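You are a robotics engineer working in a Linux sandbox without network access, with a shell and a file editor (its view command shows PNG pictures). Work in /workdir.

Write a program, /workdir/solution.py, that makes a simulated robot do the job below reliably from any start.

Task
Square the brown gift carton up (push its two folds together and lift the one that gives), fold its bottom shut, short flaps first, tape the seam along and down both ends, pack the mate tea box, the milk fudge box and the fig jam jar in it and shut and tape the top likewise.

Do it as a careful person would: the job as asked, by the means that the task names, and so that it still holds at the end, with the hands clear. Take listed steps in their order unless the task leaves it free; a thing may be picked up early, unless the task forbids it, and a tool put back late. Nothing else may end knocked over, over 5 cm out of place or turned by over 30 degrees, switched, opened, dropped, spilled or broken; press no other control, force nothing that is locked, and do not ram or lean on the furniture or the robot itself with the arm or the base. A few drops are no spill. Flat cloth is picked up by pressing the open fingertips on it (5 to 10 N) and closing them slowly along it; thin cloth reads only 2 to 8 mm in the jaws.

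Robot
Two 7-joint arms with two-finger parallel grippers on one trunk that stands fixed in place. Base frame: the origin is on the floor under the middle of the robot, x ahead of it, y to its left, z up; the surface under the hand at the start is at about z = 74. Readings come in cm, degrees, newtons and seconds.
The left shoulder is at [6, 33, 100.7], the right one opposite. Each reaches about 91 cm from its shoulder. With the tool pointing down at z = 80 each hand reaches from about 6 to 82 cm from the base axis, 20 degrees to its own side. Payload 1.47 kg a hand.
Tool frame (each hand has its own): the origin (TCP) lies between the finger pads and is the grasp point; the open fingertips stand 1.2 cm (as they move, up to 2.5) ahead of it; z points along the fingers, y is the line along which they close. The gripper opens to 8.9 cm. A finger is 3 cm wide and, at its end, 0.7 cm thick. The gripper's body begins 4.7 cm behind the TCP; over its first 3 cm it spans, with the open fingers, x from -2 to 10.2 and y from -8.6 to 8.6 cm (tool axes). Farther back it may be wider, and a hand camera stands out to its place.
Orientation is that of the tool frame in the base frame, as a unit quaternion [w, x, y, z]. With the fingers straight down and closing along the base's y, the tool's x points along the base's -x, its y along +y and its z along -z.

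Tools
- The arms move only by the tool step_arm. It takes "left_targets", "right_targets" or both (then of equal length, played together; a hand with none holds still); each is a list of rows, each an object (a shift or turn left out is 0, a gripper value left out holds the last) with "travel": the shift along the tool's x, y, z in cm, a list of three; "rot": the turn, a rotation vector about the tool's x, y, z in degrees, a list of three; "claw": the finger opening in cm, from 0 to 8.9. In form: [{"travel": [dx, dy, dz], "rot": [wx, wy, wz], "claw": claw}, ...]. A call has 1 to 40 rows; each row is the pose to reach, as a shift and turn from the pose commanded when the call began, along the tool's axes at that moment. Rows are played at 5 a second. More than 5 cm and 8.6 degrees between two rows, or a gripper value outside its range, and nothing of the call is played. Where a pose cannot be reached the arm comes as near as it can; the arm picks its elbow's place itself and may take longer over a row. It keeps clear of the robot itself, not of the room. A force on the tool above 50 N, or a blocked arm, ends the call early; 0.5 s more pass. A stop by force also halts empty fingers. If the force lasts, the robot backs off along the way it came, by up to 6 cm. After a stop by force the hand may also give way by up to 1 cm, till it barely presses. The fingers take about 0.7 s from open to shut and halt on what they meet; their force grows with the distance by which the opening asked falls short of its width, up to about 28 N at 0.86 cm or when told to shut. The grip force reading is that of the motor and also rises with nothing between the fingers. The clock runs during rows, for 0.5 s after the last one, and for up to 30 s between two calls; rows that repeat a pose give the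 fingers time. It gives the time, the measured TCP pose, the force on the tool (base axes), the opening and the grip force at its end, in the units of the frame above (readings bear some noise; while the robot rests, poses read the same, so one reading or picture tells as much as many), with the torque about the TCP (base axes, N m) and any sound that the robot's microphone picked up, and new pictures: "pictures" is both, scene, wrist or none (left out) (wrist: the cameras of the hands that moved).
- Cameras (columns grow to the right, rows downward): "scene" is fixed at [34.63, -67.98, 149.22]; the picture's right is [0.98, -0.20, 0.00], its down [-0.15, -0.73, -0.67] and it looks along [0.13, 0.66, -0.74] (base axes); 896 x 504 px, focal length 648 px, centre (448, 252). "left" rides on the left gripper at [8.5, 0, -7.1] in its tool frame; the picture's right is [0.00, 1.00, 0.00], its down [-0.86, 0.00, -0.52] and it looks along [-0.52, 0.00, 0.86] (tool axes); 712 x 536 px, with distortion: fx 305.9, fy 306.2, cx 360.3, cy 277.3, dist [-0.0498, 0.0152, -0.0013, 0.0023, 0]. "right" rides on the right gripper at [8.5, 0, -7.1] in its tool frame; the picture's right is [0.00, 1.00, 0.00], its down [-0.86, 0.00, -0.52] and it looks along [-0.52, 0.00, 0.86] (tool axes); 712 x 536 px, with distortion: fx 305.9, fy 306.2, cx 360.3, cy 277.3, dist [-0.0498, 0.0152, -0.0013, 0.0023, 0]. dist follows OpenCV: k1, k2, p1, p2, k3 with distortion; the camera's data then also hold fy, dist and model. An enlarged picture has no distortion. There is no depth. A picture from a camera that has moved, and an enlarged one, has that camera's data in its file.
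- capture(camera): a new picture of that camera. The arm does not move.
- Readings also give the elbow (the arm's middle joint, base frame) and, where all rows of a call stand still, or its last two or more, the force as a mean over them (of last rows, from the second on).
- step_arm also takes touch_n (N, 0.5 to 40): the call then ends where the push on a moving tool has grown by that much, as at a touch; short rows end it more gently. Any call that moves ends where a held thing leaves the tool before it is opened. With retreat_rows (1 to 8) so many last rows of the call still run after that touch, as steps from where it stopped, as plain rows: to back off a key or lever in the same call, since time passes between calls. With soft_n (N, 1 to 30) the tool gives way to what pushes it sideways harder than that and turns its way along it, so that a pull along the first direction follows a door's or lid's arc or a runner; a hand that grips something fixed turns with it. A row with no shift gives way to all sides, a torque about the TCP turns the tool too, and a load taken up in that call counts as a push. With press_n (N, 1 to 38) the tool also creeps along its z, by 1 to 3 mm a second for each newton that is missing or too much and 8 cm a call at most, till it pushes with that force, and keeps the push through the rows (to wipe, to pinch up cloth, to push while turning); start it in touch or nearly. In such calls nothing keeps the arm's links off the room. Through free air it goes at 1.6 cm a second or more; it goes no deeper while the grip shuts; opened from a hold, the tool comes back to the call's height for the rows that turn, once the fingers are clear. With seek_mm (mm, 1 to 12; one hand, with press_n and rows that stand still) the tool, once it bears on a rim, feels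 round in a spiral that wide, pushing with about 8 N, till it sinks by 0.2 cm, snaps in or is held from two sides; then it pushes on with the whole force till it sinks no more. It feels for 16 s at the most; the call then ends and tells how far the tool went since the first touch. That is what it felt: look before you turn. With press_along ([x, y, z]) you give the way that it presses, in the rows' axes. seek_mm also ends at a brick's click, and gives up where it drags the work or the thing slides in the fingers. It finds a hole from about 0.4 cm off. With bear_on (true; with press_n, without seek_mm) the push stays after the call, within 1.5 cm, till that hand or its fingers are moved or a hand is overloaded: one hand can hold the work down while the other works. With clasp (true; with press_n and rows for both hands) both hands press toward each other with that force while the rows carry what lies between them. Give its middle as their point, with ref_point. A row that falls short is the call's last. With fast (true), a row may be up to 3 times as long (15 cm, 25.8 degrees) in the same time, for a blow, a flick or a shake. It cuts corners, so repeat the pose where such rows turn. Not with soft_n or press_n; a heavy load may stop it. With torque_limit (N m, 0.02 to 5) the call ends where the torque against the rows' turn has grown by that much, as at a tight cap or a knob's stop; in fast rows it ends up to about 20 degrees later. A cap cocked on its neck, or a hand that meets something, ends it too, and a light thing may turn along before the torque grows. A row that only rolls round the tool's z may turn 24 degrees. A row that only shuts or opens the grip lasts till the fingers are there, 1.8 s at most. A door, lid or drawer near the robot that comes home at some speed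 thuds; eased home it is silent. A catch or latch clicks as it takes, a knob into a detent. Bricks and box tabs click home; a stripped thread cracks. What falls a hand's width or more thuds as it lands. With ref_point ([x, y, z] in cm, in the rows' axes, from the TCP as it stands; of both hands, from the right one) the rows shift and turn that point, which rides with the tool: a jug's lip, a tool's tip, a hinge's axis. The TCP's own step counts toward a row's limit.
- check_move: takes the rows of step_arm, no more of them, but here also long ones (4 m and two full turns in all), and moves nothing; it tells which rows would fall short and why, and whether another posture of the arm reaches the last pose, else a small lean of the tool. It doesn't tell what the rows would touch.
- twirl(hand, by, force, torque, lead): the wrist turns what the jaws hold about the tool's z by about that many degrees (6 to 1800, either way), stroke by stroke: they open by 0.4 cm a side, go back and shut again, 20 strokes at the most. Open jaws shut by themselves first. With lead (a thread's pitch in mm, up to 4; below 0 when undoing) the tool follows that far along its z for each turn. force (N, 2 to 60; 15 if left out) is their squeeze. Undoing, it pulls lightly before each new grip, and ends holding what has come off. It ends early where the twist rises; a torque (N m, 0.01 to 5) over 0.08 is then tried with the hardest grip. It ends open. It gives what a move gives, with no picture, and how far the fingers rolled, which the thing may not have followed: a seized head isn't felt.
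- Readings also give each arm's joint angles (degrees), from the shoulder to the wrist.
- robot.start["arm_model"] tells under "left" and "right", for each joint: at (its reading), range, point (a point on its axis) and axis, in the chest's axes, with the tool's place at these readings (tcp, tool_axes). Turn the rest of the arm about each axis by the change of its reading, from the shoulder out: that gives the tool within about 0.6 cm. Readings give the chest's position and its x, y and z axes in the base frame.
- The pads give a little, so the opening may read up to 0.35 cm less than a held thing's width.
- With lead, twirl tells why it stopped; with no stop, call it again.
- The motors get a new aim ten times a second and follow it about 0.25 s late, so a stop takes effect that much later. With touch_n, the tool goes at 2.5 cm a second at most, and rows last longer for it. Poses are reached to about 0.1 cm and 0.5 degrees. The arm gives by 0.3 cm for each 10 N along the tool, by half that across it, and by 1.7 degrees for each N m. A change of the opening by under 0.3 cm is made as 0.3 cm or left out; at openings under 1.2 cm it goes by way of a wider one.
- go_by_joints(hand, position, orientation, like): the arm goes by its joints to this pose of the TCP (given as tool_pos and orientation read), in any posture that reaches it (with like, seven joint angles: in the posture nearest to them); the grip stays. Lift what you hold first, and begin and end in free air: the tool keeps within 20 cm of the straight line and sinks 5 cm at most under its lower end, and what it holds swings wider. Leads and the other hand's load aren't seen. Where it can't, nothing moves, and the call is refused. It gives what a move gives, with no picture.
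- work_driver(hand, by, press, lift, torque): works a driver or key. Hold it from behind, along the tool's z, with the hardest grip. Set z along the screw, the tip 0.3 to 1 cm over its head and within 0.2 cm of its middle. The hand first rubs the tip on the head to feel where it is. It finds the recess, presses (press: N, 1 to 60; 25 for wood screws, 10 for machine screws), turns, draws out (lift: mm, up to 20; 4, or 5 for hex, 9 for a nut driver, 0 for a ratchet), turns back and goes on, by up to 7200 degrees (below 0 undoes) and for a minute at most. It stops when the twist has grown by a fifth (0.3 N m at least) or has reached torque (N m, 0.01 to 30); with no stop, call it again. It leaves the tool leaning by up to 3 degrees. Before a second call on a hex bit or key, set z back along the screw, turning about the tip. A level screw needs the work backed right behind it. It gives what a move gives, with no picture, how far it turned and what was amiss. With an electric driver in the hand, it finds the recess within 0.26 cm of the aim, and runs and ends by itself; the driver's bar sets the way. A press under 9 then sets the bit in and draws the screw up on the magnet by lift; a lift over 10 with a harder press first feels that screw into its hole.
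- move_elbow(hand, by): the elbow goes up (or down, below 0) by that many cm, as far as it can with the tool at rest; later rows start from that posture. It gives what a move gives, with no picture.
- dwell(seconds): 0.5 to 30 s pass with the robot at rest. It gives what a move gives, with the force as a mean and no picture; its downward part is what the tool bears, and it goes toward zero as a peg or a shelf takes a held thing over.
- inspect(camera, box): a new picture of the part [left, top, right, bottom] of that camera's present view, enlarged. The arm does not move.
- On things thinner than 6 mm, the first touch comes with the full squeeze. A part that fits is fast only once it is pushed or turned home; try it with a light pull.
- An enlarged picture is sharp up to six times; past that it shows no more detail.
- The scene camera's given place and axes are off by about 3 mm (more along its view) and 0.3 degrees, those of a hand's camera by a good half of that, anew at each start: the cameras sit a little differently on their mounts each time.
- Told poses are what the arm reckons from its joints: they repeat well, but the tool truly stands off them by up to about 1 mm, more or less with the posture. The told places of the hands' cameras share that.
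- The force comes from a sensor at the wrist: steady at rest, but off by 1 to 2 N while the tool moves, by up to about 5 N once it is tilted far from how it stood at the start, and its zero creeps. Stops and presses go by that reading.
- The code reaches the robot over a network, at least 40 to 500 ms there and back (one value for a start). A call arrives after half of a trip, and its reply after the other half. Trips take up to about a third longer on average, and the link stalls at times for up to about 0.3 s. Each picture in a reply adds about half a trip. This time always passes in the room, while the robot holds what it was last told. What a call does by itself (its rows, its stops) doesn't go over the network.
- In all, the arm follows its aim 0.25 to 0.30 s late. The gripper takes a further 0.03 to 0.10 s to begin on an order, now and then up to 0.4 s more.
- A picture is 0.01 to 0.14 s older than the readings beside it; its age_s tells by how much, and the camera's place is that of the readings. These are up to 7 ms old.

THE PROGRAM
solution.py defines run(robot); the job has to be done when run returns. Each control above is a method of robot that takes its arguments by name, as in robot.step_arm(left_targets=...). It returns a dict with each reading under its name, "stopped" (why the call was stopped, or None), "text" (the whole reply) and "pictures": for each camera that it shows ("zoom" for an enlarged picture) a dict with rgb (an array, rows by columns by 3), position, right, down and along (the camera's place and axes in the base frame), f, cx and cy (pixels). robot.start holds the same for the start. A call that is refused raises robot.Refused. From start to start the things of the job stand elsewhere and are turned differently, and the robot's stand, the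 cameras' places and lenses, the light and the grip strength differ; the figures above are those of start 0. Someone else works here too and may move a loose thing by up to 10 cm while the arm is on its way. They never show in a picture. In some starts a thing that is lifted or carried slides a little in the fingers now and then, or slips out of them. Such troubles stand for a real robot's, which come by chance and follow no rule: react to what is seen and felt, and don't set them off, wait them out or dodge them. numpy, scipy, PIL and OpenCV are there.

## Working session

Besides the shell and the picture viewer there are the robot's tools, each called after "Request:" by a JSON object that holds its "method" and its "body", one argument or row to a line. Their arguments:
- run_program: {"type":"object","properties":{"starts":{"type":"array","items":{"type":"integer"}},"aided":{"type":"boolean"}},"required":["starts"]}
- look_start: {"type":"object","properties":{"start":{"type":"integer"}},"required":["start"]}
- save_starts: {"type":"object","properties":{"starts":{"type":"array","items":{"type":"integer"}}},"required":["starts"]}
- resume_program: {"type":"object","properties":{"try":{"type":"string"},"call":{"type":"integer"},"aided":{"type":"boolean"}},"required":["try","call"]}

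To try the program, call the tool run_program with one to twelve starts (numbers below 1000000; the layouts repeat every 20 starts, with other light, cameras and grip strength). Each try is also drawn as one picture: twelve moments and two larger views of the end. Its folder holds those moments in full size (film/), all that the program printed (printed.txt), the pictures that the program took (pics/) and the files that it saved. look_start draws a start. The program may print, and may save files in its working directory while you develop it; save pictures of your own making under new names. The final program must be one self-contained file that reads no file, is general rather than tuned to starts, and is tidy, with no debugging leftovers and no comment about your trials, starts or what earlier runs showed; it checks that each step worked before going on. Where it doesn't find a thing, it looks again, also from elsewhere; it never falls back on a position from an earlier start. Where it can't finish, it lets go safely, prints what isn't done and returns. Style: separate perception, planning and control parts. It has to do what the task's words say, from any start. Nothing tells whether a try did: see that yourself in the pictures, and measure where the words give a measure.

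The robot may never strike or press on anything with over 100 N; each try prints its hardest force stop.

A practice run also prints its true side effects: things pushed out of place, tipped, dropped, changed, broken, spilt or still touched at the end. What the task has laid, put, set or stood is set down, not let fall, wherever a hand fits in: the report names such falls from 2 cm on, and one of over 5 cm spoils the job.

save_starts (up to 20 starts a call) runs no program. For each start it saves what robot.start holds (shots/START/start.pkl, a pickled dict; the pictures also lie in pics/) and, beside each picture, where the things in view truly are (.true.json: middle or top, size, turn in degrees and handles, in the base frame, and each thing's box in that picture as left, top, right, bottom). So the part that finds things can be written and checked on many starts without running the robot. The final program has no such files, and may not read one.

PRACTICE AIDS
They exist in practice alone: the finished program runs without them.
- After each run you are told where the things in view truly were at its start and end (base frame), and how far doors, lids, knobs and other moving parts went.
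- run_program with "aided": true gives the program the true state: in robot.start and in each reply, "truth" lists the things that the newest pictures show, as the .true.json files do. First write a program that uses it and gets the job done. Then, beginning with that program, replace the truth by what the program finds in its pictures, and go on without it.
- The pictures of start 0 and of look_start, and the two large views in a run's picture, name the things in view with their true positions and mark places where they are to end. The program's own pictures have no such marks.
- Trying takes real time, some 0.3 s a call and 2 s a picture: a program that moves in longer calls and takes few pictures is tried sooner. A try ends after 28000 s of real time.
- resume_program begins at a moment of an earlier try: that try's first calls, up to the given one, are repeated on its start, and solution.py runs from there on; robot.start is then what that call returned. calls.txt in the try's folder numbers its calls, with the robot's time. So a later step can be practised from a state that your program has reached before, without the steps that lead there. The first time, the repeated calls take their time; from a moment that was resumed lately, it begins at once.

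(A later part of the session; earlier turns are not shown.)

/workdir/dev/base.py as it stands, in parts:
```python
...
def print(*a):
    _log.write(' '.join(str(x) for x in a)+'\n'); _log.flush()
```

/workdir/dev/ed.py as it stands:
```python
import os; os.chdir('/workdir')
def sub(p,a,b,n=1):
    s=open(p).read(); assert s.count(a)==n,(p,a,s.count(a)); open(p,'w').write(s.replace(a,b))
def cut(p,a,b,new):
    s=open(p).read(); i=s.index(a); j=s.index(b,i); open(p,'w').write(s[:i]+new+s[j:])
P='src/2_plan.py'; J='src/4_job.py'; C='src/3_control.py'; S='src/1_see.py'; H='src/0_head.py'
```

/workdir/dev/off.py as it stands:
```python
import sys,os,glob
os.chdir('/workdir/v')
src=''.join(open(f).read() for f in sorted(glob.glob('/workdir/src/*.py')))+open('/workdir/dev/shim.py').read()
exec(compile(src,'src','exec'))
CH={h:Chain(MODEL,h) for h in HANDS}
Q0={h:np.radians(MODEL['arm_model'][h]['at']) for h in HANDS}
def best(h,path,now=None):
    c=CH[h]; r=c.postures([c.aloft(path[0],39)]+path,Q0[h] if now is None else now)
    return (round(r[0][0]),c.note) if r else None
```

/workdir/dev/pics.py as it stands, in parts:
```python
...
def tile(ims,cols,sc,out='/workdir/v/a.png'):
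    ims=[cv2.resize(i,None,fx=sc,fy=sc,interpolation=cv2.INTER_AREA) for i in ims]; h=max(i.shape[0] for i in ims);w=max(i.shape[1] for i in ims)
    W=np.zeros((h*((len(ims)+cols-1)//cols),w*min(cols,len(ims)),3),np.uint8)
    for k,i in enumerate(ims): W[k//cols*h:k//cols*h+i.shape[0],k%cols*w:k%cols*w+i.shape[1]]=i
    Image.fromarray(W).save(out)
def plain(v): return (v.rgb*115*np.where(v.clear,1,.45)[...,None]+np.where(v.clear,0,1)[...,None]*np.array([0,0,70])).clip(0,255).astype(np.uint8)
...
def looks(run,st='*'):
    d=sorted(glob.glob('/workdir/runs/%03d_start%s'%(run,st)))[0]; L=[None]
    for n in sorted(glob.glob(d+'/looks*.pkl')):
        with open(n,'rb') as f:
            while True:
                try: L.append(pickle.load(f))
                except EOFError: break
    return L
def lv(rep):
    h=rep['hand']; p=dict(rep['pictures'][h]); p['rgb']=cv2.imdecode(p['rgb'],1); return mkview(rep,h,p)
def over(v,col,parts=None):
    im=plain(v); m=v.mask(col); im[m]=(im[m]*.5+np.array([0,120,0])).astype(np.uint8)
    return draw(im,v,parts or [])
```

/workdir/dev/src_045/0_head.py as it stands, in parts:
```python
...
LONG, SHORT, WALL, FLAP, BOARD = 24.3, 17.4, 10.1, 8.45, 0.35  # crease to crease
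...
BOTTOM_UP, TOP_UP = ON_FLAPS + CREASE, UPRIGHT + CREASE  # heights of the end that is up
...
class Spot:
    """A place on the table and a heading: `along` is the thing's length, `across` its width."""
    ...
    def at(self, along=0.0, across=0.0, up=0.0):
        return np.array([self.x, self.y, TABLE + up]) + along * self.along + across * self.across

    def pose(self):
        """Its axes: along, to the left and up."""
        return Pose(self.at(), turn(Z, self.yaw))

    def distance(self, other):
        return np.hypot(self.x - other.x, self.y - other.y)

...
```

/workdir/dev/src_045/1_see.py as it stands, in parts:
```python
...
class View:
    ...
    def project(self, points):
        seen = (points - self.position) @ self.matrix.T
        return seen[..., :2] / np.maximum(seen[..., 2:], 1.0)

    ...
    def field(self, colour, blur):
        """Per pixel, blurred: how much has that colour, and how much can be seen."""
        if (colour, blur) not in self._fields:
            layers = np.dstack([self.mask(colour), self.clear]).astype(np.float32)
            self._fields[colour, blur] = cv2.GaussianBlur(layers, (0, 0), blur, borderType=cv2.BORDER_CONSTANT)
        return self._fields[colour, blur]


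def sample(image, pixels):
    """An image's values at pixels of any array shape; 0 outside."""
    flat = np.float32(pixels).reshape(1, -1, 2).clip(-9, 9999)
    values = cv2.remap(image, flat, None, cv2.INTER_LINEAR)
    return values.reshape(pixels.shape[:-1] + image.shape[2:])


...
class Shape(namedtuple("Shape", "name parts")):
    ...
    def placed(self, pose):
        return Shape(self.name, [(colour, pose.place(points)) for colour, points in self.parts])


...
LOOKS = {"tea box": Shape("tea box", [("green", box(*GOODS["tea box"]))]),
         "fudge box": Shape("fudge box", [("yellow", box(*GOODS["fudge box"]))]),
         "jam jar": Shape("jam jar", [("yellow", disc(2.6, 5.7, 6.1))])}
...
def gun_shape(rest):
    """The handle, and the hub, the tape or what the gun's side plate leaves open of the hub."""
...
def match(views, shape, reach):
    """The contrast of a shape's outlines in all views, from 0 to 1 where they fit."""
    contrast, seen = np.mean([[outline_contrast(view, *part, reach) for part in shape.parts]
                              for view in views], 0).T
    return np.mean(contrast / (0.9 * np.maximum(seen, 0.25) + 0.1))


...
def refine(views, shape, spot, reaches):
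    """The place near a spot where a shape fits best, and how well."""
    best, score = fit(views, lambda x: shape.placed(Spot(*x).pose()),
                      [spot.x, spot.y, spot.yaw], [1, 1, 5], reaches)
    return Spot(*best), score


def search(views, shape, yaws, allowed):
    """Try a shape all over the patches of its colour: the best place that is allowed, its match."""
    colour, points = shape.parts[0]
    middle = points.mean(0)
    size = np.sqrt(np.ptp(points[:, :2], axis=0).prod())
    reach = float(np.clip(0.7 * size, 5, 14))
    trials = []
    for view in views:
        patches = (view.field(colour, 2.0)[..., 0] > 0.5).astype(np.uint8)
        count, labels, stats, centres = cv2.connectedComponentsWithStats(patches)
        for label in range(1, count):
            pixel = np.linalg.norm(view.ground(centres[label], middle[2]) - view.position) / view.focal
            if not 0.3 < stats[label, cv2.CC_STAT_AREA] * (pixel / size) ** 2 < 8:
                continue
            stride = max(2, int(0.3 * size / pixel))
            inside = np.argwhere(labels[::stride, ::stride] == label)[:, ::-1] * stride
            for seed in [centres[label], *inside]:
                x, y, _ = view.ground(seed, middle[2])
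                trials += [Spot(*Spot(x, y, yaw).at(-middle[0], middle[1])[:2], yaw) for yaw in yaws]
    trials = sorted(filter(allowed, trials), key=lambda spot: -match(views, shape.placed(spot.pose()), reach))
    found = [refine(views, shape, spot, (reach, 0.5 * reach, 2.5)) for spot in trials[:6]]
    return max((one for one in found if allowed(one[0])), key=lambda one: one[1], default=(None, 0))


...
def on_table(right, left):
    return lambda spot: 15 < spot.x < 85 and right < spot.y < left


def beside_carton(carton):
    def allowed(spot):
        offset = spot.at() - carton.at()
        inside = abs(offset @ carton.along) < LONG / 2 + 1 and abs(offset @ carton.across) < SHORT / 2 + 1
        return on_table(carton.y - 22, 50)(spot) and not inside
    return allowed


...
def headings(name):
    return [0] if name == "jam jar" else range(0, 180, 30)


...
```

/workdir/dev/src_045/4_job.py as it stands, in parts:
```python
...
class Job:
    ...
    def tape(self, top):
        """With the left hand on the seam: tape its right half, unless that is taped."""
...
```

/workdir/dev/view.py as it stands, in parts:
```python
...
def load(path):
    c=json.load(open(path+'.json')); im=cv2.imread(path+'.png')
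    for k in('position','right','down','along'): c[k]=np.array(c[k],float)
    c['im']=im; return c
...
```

```bash
cd /workdir; cp -r src dev/src_045
echo "## 47"; grep -E "fudge|tea box" runs/045_start47/log.txt | grep -v "inside\|^==\|TROUBLE" | cut -c1-110; for s in 40 46; do echo "## $s"; sed -n '1,/== stand/p' runs/045_start$s/log.txt | cut -c1-130; done; echo; grep -h "shear 30" runs/045_*/log.txt | tr -s ' ' | tr '\n' ';'; echo "## 46 tape"; grep -B12 "TROUBLE the tape has gaps" runs/045_start46/log.txt | cut -c1-150; echo "## 42"; sed -n '/== pack the fudge/,/== pack the jam/p' runs/045_start42/log.txt | cut -c1-140
```

```text
## 47
   #52 tea box tea box (71.68 16.78 3.6)  [0.81] err 
   #53 close tea box (71.89 16.75 2.9)  [0.75] err 
   #56 fudge box fudge box (66.58 8.09 0.2)  [0.73] err 
   #57 close fudge box (72.48 8.26 4.8)  [0.86] err 
   #59 fudge box fudge box (66.55 8.09 0.6)  [0.73] err 
   #60 close fudge box (72.51 8.29 5.0)  [0.85] err 
   #62 fudge box fudge box (66.60 8.11 0.3)  [0.72] err 
   #63 close fudge box (72.10 8.19 5.4)  [0.72] err 
   #65 fudge box fudge box (66.58 8.10 0.2)  [0.72] err 
   #66 close fudge box (72.10 8.17 4.8)  [0.71] err 
   #68 fudge box fudge box (66.60 8.09 0.3)  [0.72] err 
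   #69 close fudge box (72.20 8.22 5.3)  [0.71] err 
## 40
== square the carton up t0 call 0
   #2 carton (47.61 -6.54 70.0) 4.0 [0.86] err 
   site (46.00 -15.00 90.0) (23.5, 71.5, -42.0, 13.0)
   #4 close carton (48.05 -6.40 70.8)  [0.66] err 
   down [0.0, 0.0]
   squeezed -1.31 23.8
   shear 30 [ 6.9 17.7  3.1] [ -5.8 -13.9   5.4]
   shear 124 [-1.2 -0.1  0. ] [-0.3  0.8  2.3]
   shear 130 [-0.9 -0.4 -0.1] [0.1 0.  1. ]
   shear 65 [-0.9 -0.4  0.1] [-0.9 -1.7  4.4]
   #6 carton (41.94 -18.07 160.1) 83.0 [0.42 0.38] err 
   #8 carton (36.19 -19.96 159.0) 63.0 [0.41 0.45] err 
   #10 carton (43.86 -17.36 70.1) 64.0 [0.82 0.28] err 
TROUBLE it has not stayed square t155 call 87 L F[-0.3 -0.3 -0.2] g8.89 R F[-0.6 -0.2  0.1] g8.89 
== square the carton up t155 call 87
   #12 carton (41.90 -18.15 159.9) 83.0 [0.38 0.37 0.42] err 
   #14 carton (43.95 -17.11 70.1) 64.0 [0.84 0.45 0.41] err 
   #16 close carton (43.96 -17.14 69.9)  [0.61] err 
   down [0.0, 0.0]
   shear 64 [-0.1  0.2 -0.3] [-0.5  0.   0. ]
   shear 124 [-0.7 -0.7 -0.6] [-0.3  0.   0.2]
   shear 130 [-0.8 -0.1 -0.4] [-0.6 -0.1  0.4]
   shear 65 [-1.  -0.1 -0.2] [-0.3  0.1  0. ]
   #18 carton (42.64 -20.91 70.5) 86.0 [0.82 0.25] err 
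== stand it bottom up t267 call 142
## 46
== square the carton up t0 call 0
   #2 carton (57.84 -10.34 83.2) 3.0 [0.86] err 
   site (48.50 -18.25 90.0) (34.5, 80.5, -48.0, 7.5)
   #4 close carton (58.18 -10.15 84.1)  [0.67] err 
   down [2.69, 2.6]
TROUBLE a finger came down on something t46 call 27 L F[-0.3 -0.3  0.1] g0.00 R F[-0.1 -0.1 -0.3] g0.00 
== square the carton up t71 call 31
   #6 carton (57.83 -10.34 83.2) 3.0 [0.86 0.86 0.42] err 
   #8 close carton (58.21 -10.24 83.6)  [0.67] err 
   down [2.6, 2.32]
TROUBLE a finger came down on something t124 call 58 L F[-0.2  0.2 -0.2] g0.00 R F[-0.1  0.1 -0.2] g0.00 
== square the carton up t149 call 62
   #10 carton (57.84 -10.37 83.1) 3.0 [0.86 0.84 0.42] err 
   #12 close carton (58.17 -10.17 84.0)  [0.67] err 
   down [0.0, 0.0]
   squeezed -2.16 28.6
   shear 30 [ 2.1 17.5 12.3] [ -2.4 -13.1   3.6]
   shear 124 [0.6 0.6 0.3] [0.1 0.9 2.6]
   shear 130 [0.7 0.3 0.4] [0.4 1.1 1.7]
   shear 65 [0.9 0.4 0.3] [ 0.   0.3 -0.3]
   #14 carton (56.73 -21.50 83.2) 86.0 [0.72 0.31] err 
== stand it bottom up t270 call 114

 shear 30 [ 6.9 17.7 3.1] [ -5.8 -13.9 5.4]; shear 30 [-5.5 18.1 10.2] [ 3.7 -12.4 4.6]; shear 30 [-3.3 17.6 11. ] [ 2.4 -12.4 4.1]; shear 30 [-2.8 16.8 9.3] [ 2.9 -11.9 4.1]; shear 30 [-9.7 17.2 12.4] [ 6.2 -11.5 4.5]; shear 30 [ 0.1 16.4 6.2] [ -0.1 -11.8 3.8]; shear 30 [ 2.1 17.5 12.3] [ -2.4 -13.1 3.6]; shear 30 [-1.3 18.9 7.2] [ -0.3 -14.3 5.5]; shear 30 [ 3.3 18.2 6.4] [ -2.8 -13.9 4.8]; shear 30 [-0.4 20. 8.9] [ 0.7 -13.9 4.8]; shear 30 [ 0.6 18.2 10.2] [ -1. -12.6 4.5]; shear 30 [ 3.9 16.4 2.4] [ -4.1 -13. 4.8];## 46 tape
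   #43 close tape gun (61.49 -51.83 11.0)  [0.86] err 
   seat [ 0.1 -0.2 -0.5  0.2] 0.9
   seat [ 0.  -0.2 -0.1  0.3] 0.89
   found [-0.06 -9.74  1.29] [0.  0.1 1.9]
   found [  0.09 -12.86  -5.4 ] [ 0.3 -1.2 -0.1]
   pushes [7.1, 5.8, 6.4, 5.8, 4.5, 9.5, 9.0, 8.1, 8.8, 9.5, 9.7, 9.6, 10.1, 8.3] 2.21 [ 0.9  1.7 10.4]
   seat [ 0.1 -0.1  0.5  0.3] 0.89
   seat [ 0.1 -0.1  0.9  0.3] 0.89
   seat [ 0.1 -0.1  0.9  0.3] 0.89
   put down [ 53.59 -56.12  77.5 ] 2.21
   #49 carton (48.36 -18.90 89.8)  [0.84] err 
   tape [1.9 2.  2.  0.5 0.5 0.5 0.2 0.2 0.2 0.4 0.9 1.3 0.  0.  0. ]
TROUBLE the tape has gaps t933 call 452 L F[ 1.1  1.4 10.4] g0.00 R F[-0.6 -0.2 -0.5] g8.88 
## 42
== pack the fudge box t904 call 534
   #60 carton above (46.11 -18.65 90.2)  [0.76] err 
   #60 inside tea box (46.16 -24.35 55.6)  [0.87] err 
   #60 inside fudge box None  [0] err 
   #60 inside jam jar None  [0] err 
   #61 fudge box fudge box (53.68 19.72 57.4)  [0.86] err 
   #62 close fudge box (53.62 19.95 57.7)  [0.87] err 
TROUBLE a move was stopped: stopped in row 4 (left hand): the held thing left the tool; the commanded pose is now the measured one t932 call
== pack the fudge box t942 call 555
   #63 carton above (46.13 -18.66 90.1)  [0.76] err 
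   #63 inside tea box (46.17 -24.35 55.8)  [0.87] err 
   #63 inside fudge box None  [0] err 
   #63 inside jam jar (47.94 -13.13 9.3)  [0.49] err 
   #64 fudge box fudge box (53.32 19.48 58.6)  [0.86] err 
   #65 close fudge box (53.31 19.78 58.7)  [0.87] err 
   put 0.75
   #66 carton above (46.12 -18.64 90.2)  [0.76] err 
   #66 inside tea box (46.21 -24.30 56.3)  [0.87] err 
   #66 inside fudge box (46.18 -12.28 115.2)  [0.83] err 
   #66 inside jam jar None  [0] err 
== pack the jam jar t1011 call 590
```

```bash
cd /workdir; grep -A14 "TROUBLE the tape has gaps" runs/045_start46/log.txt | cut -c1-110 | grep -v seat; python3 - <<'E'
exec(open('/workdir/dev/pics.py').read())
L=looks(45,47); v=lv(L[56]); u,w=v.project(np.array([68,8,77])).astype(int)
ims=[cv2.resize(i[w-70:w+70,u-70:u+70],(420,420)) for i in (plain(v),over(v,'yellow',LOOKS['fudge box'].placed(Spot(66.58,8.09,0.2).pose())))]
L=looks(45,46)
for k in (49,):
    v=lv(L[k]); u,w=v.project(np.array([48.4,-21,91])).astype(int); ims.append(cv2.resize(plain(v)[w-120:w+120,u-120:u+120],(420,420)))
tile(ims,3,1)
E
```

```text
TROUBLE the tape has gaps t933 call 452 L F[ 1.1  1.4 10.4] g0.00 R F[-0.6 -0.2 -0.5] g8.88 
== turn it round and tape the bottom's other half t933 call 452
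   #50 carton (48.37 -18.90 89.8)  [0.84] err 
   tape [1.9 2.  2.  0.8 0.8 0.7 0.6 0.6 0.6 0.7 1.  1.4 0.  0.  0. ]
== see the tape gun back in its place t939 call 455
   #51 tape gun flat (61.88 -52.20 10.9)  [0.88] err 
== lay it on its side t939 call 456
   #53 carton (48.34 -18.77 90.4)  [0.8 0.7] err 
   squeezed -0.37 8.0
   set down [array([0.23, 0.59, 0.14]), array([ 0.1 , -0.7 ,  0.26])] [ 0.9  0.8 -0.3] [-0.4 -2.2 -0.9]
   #55 carton (48.72 -19.04 89.5)  [0.58 0.72] err 
== set it upright t1007 call 497
   #57 carton (48.73 -19.03 89.8)  [0.73 0.59] err 
   squeezed -0.32 8.7
   set down [array([ 0.33,  0.52, -0.09]), array([-0.03, -0.67, -0.21])] [1.  0.6 0.4] [-0.5 -1.8 -1.1]
```

View /workdir/v/a.png

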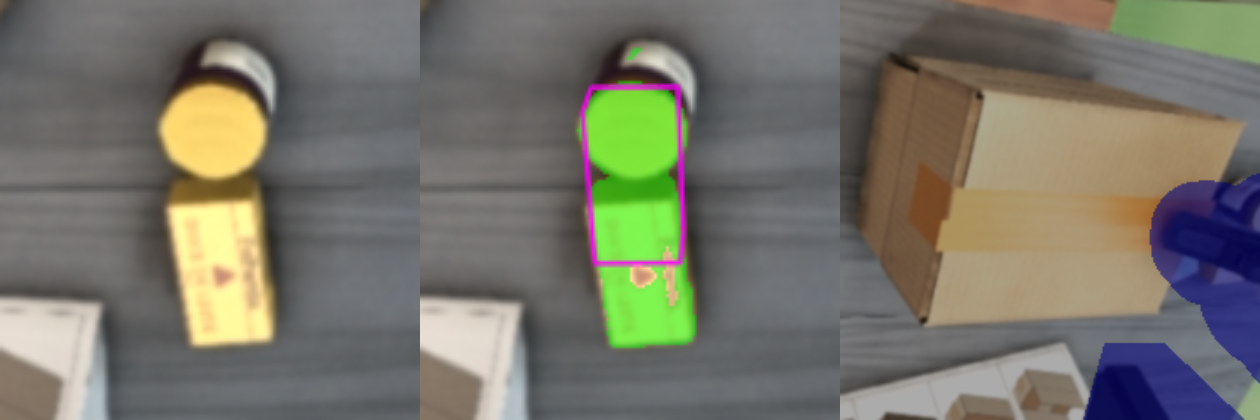

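```bash
cd /workdir; cat > dev/tapestat.py <<'E'
exec(open('/workdir/dev/pics.py').read())
import re
def cells(views,spot,top):
    def col(cell, across):
        points = np.array([centre + a * spot.across for centre in cell for a in across])
        rgb = np.vstack([sample(view.rgb, view.project(points))[sample(view.field("card", 0.7), view.project(points))[:, 1] > 0.9] for view in views]) + 1e-3
        return np.median(np.log(rgb),0) if len(rgb) >= len(across) else np.full(3,np.nan)
    wall = [[spot.at(-LONG / 2 - 0.2, 0, top - down + d) for d in (-0.4, 0, 0.4)] for down in (4.6, 3, 1.2)]
    seam = [[spot.at(along + d, 0, top + 0.2) for d in (-0.5, 0, 0.5)] for along in range(-11, 12, 2)]
    strip, beside = (-1.6, -1.2, -0.8, 0.8, 1.2, 1.6), (-5, -4.5, -4, 4, 4.5, 5)
    return np.array([col(c,strip)-col(c,beside) for c in wall+seam])
out=[]
for d in sorted(glob.glob('/workdir/runs/04[35]_start*')):
    run,st=int(d.split('/')[-1][:3]),d.split('start')[1]; L=looks(run,st); lines=open(d+'/log.txt').read().split('\n'); step=''; taped=False
    for a,b in zip(lines,lines[1:]):
        if a.startswith('=='):
            s=re.sub(r' t\d+ call.*','',a)
            if s!=step: taped=False
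            step=s
        if 'pushes' in a: taped=True
        if b.startswith('   tape ['):
            m=re.match(r'\s+#(\d+) carton \(([-\d.]+) ([-\d.]+) ([-\d.]+)',a); top=TOP_UP if 'top' in step else BOTTOM_UP
            out.append((run,int(st),int(m[1]),'other' in step,taped,cells([lv(L[int(m[1])])],Spot(*map(float,m.groups()[1:])),top)))
pickle.dump(out,open('/workdir/dev/tape.pkl','wb'))
E
python3 dev/tapestat.py; python3 - <<'E'
import pickle,numpy as np,glob,re
np.set_printoptions(precision=2,suppress=True,linewidth=170)
O=pickle.load(open('/workdir/dev/tape.pkl','rb'))
T=np.array([o[5][:10] for o in O if o[4] and o[1]!=38]); U=np.array([o[5][:7] for o in O if not o[4]])
print(len(T),len(U),np.isnan(T).any((1,2)).sum())
for n,w in (('R/G',[1,-1,0]),('R/B',[1,0,-1]),('G/B',[0,1,-1])):
    print(n,'taped min',np.nanmin(T@w,0),'p2',np.nanpercentile(T@w,2,axis=0)[3:].min().round(2),'\n    bare max',np.nanmax(U@w,0))
M={}
for f in glob.glob('/workdir/runs/04[135]_start*/log.txt'):
    step=''
    for l in open(f):
        if l.startswith('=='): step=re.sub(r' t\d+ call.*','',l).strip()
        m=re.search(r'#\d+ carton \(.*\[([\d. ]+)\] err',l)
        if m:
            s=[float(x) for x in m[1].split()]
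            if len(s)==2: M.setdefault((step,int(np.argmax(s))),[]).append((round(abs(s[0]-s[1]),2),max(s)))
            elif len(s)==1: M.setdefault((step,-1),[]).append((s[0],s[0]))
for k,v in M.items(): print(k,len(v),'margin',[a for a,b in sorted(v)[:4]],'score',sorted(b for a,b in v)[:3])
E
```

```text
88 96 0
R/G taped min [0.16 0.18 0.17 0.05 0.06 0.05 0.03 0.02 0.02 0.05] p2 0.07 
    bare max [0.18 0.03 0.02 0.18 0.02 0.02 0.14]
R/B taped min [0.38 0.4  0.44 0.29 0.25 0.19 0.11 0.08 0.07 0.14] p2 0.11 
    bare max [0.44 0.05 0.04 0.38 0.02 0.01 0.29]
G/B taped min [0.2  0.22 0.26 0.16 0.12 0.08 0.04 0.02 0.02 0.04] p2 0.02 
    bare max [0.28 0.03 0.03 0.2  0.01 0.01 0.15]
('== square the carton up', -1) 34 margin [0.77, 0.81, 0.81, 0.81] score [0.77, 0.81, 0.81]
('== square the carton up', 0) 37 margin [0.0, 0.0, 0.04, 0.24] score [0.42, 0.69, 0.69]
('== stand it bottom up', 0) 68 margin [0.22, 0.23, 0.23, 0.23] score [0.66, 0.66, 0.68]
('== stand it bottom up', 1) 34 margin [0.23, 0.24, 0.25, 0.27] score [0.71, 0.71, 0.72]
('== shut the bottom and tape one half', -1) 108 margin [0.71, 0.71, 0.71, 0.71] score [0.71, 0.71, 0.71]
("== turn it round and tape the bottom's other half", -1) 203 margin [0.66, 0.67, 0.67, 0.68] score [0.66, 0.67, 0.67]
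('== lay it on its side', 0) 32 margin [0.08, 0.09, 0.09, 0.09] score [0.68, 0.68, 0.69]
('== lay it on its side', 1) 32 margin [0.09, 0.09, 0.09, 0.1] score [0.7, 0.7, 0.71]
('== set it upright', 0) 32 margin [0.09, 0.09, 0.09, 0.1] score [0.7, 0.71, 0.72]
('== set it upright', 1) 32 margin [0.06, 0.07, 0.08, 0.09] score [0.65, 0.68, 0.68]
('== shut the top and tape one half', -1) 88 margin [0.67, 0.68, 0.69, 0.7] score [0.67, 0.68, 0.69]
("== turn it round and tape the top's other half", -1) 160 margin [0.75, 0.76, 0.77, 0.78] score [0.75, 0.76, 0.77]
('== square the carton up', 1) 1 margin [0.04] score [0.45]
('== pack the tea box', -1) 8 margin [0.69, 0.71, 0.73, 0.74] score [0.69, 0.71, 0.73]
('== pack the fudge box', -1) 9 margin [0.71, 0.71, 0.72, 0.74] score [0.71, 0.71, 0.72]
('== pack the jam jar', -1) 19 margin [0.71, 0.71, 0.72, 0.72] score [0.71, 0.71, 0.72]
```

```bash
cd /workdir; python3 - <<'E'
exec(open('/workdir/dev/ed.py').read())
sub(S,'''    found = [refine(views, shape, spot, (reach, 0.5 * reach, 2.5)) for spot in trials[:6]]
''','''    unlike = trials[:3]
    for spot in trials:
        if len(unlike) < 8 and all(spot.distance(other) > 0.4 * size for other in unlike):
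            unlike.append(spot)
    found = [refine(views, shape, spot, (reach, 0.5 * reach, 2.5)) for spot in unlike]
''')
E
cat > dev/refind.py <<'E'
exec(open('/workdir/dev/pics.py').read())
import re,time
n=0;t0=time.time()
for d in sorted(glob.glob('/workdir/runs/04[345]_start*')):
    run,st=int(d.split('/')[-1][:3]),d.split('start')[1]; L=None; seen=set()
    for a in open(d+'/log.txt'):
        m=re.match(r'\s+#(\d+) (tea box|fudge box|jam jar|tape gun) ([-a-z0-9 ]+) \(([-\d.]+) ([-\d.]+) ([-\d.]+)\)\s+\[([\d.]+)',a)
        if not m or float(m[7])<0.6: continue
        key=(m[2],m[3],round(float(m[4])/4),round(float(m[5])/4))
        if key in seen or (m[3]=='flat' and abs(float(m[6])-12)<6): continue
        seen.add(key); L=L or looks(run,st); v=[lv(L[int(m[1])])]; old=Spot(*map(float,m.groups()[3:6]))
        if m[2]=='tape gun': sp,sc=search(v,gun_shape(m[3]),range(0,360,10),on_table(-90,-15))
        else: sp,sc=search(v,LOOKS[m[2]],headings(m[2]),beside_carton(Spot(46,-19,90)))
        n+=1
        if sp is None or sp.distance(old)>0.6 or abs(sc-float(m[7]))>0.04: print(run,st,m[1],m[2],m[3],old,m[7],'->',sp,round(sc,2))
print(n,time.time()-t0)
E
python3 dev/refind.py
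```

```text
119 52.89023995399475
```

```bash
cd /workdir; python3 - <<'E'
exec(open('/workdir/dev/pics.py').read())
L=looks(45,47); v=[lv(L[56])]
print(refine(v,LOOKS['fudge box'],Spot(72.4,8,5),(2.5,)),refine(v,LOOKS['fudge box'],Spot(72.4,8,5),(5,2.5,2.5)))
print(search(v,LOOKS['fudge box'],headings('fudge box'),beside_carton(Spot(46,-19,90))))
import re
S={}
for f in glob.glob('/workdir/runs/04[135]_start*/log.txt'):
    for a in open(f):
        m=re.match(r'\s+#(\d+) (close )?(tea box|fudge box|jam jar) [a-z ]*\(.*\[([\d.]+)',a)
        if m: S.setdefault((m[2],m[3]),[]).append(float(m[4]))
for k,v in S.items(): print(k,np.sort(v))
E
```

```text
((72.45 8.25 5.2), 0.69244576) ((72.45 8.25 5.2), 0.69252014)
((66.57 8.10 180.0), 0.7261802)
(None, 'tea box') [0.54 0.56 0.64 0.66 0.73 0.76 0.76 0.78 0.79 0.8  0.81 0.81 0.81 0.82 0.82 0.83 0.83 0.84 0.84 0.85 0.85 0.85 0.85 0.86 0.86 0.86 0.86 0.86 0.86 0.86 0.87 0.87 0.87
 0.87 0.87 0.87]
('close ', 'tea box') [0.73 0.74 0.74 0.75 0.75 0.75 0.75 0.75 0.75 0.75 0.75 0.76 0.77 0.78 0.78 0.78 0.78 0.8  0.8  0.8  0.8  0.8  0.8  0.81 0.81 0.81 0.81 0.81 0.82 0.82 0.83 0.83]
(None, 'fudge box') [0.63 0.72 0.72 0.72 0.73 0.73 0.73 0.76 0.77 0.77 0.78 0.78 0.78 0.79 0.82 0.82 0.84 0.84 0.85 0.85 0.86 0.86 0.86 0.86 0.86 0.86 0.86 0.87 0.87 0.87 0.87 0.87 0.87
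 0.87 0.87 0.87 0.87 0.87 0.87]
('close ', 'fudge box') [0.71 0.71 0.72 0.79 0.81 0.83 0.84 0.85 0.85 0.85 0.86 0.87 0.87 0.87 0.87 0.87 0.87 0.87 0.87 0.87 0.88 0.88 0.88 0.88 0.88 0.88 0.88 0.88 0.88 0.88 0.88 0.88 0.89
 0.89 0.89 0.89 0.89 0.89]
(None, 'jam jar') [0.5  0.5  0.51 0.53 0.53 0.58 0.63 0.65 0.66 0.7  0.7  0.78 0.79 0.8  0.82 0.82 0.82 0.82 0.85 0.88 0.88 0.89 0.89 0.89 0.89 0.89 0.89 0.89 0.89 0.89 0.89 0.89 0.89
 0.89 0.89 0.89 0.89 0.89 0.89 0.89 0.9  0.9  0.9  0.9  0.9  0.9  0.9  0.9  0.9 ]
('close ', 'jam jar') [0.42 0.51 0.52 0.52 0.56 0.58 0.58 0.59 0.6  0.6  0.6  0.61 0.63 0.66 0.73 0.73 0.74 0.74 0.77 0.8  0.84 0.85 0.85 0.86 0.86 0.87 0.87 0.87 0.87 0.87 0.89 0.89 0.89
 0.89 0.89 0.89 0.89 0.89 0.9  0.9  0.9  0.9 ]
```

```bash
cd /workdir; python3 - <<'E'
exec(open('/workdir/dev/pics.py').read())
import re
R=[]
for d in sorted(glob.glob('/workdir/runs/04[35]_start*')):
    for a in open(d+'/log.txt'):
        m=re.match(r'\s+#(\d+) (close )?(jam jar|tea box) [a-z ]*\(([-\d.]+) ([-\d.]+) ([-\d.]+).*\[([\d.]+)',a)
        if m and float(m[7])<0.67: R.append((float(m[7]),int(d.split('/')[-1][:3]),d.split('start')[1],int(m[1]),m[2],m[3],Spot(*map(float,m.groups()[3:6]))))
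R.sort(key=lambda r:r[0]); ims=[]
for r in R[:12]:
    print(r); v=lv(looks(r[1],r[2])[r[3]]); u,w=v.project(r[6].at(up=5)).astype(int); k=130 if r[4] else 60
    o=over(v,LOOKS[r[5]].parts[0][0],LOOKS[r[5]].placed(r[6].pose())); o=cv2.copyMakeBorder(o,200,200,200,200,0); u+=200;w+=200
    ims.append(cv2.resize(o[w-k:w+k,u-k:u+k],(230,230)))
tile(ims,6,1)
E
```

```text
(0.53, 43, '29', 61, None, 'jam jar', (25.25 14.50 0.3))
(0.53, 43, '35', 60, None, 'jam jar', (35.10 18.58 10.3))
(0.54, 43, '37', 52, None, 'tea box', (34.96 15.62 102.4))
(0.56, 45, '43', 61, 'close ', 'jam jar', (46.62 11.70 1.5))
(0.56, 45, '50', 52, None, 'tea box', (37.04 13.00 147.2))
(0.58, 43, '20', 62, 'close ', 'jam jar', (41.13 29.28 19.8))
(0.58, 45, '42', 69, 'close ', 'jam jar', (54.32 6.18 15.5))
(0.58, 45, '49', 60, None, 'jam jar', (25.09 14.24 15.1))
(0.6, 43, '32', 65, 'close ', 'jam jar', (45.34 18.48 2.7))
(0.61, 43, '34', 61, 'close ', 'jam jar', (41.70 14.06 33.6))
(0.63, 43, '38', 77, None, 'jam jar', (27.95 14.58 14.1))
(0.63, 45, '40', 73, 'close ', 'jam jar', (41.11 29.43 7.9))
```

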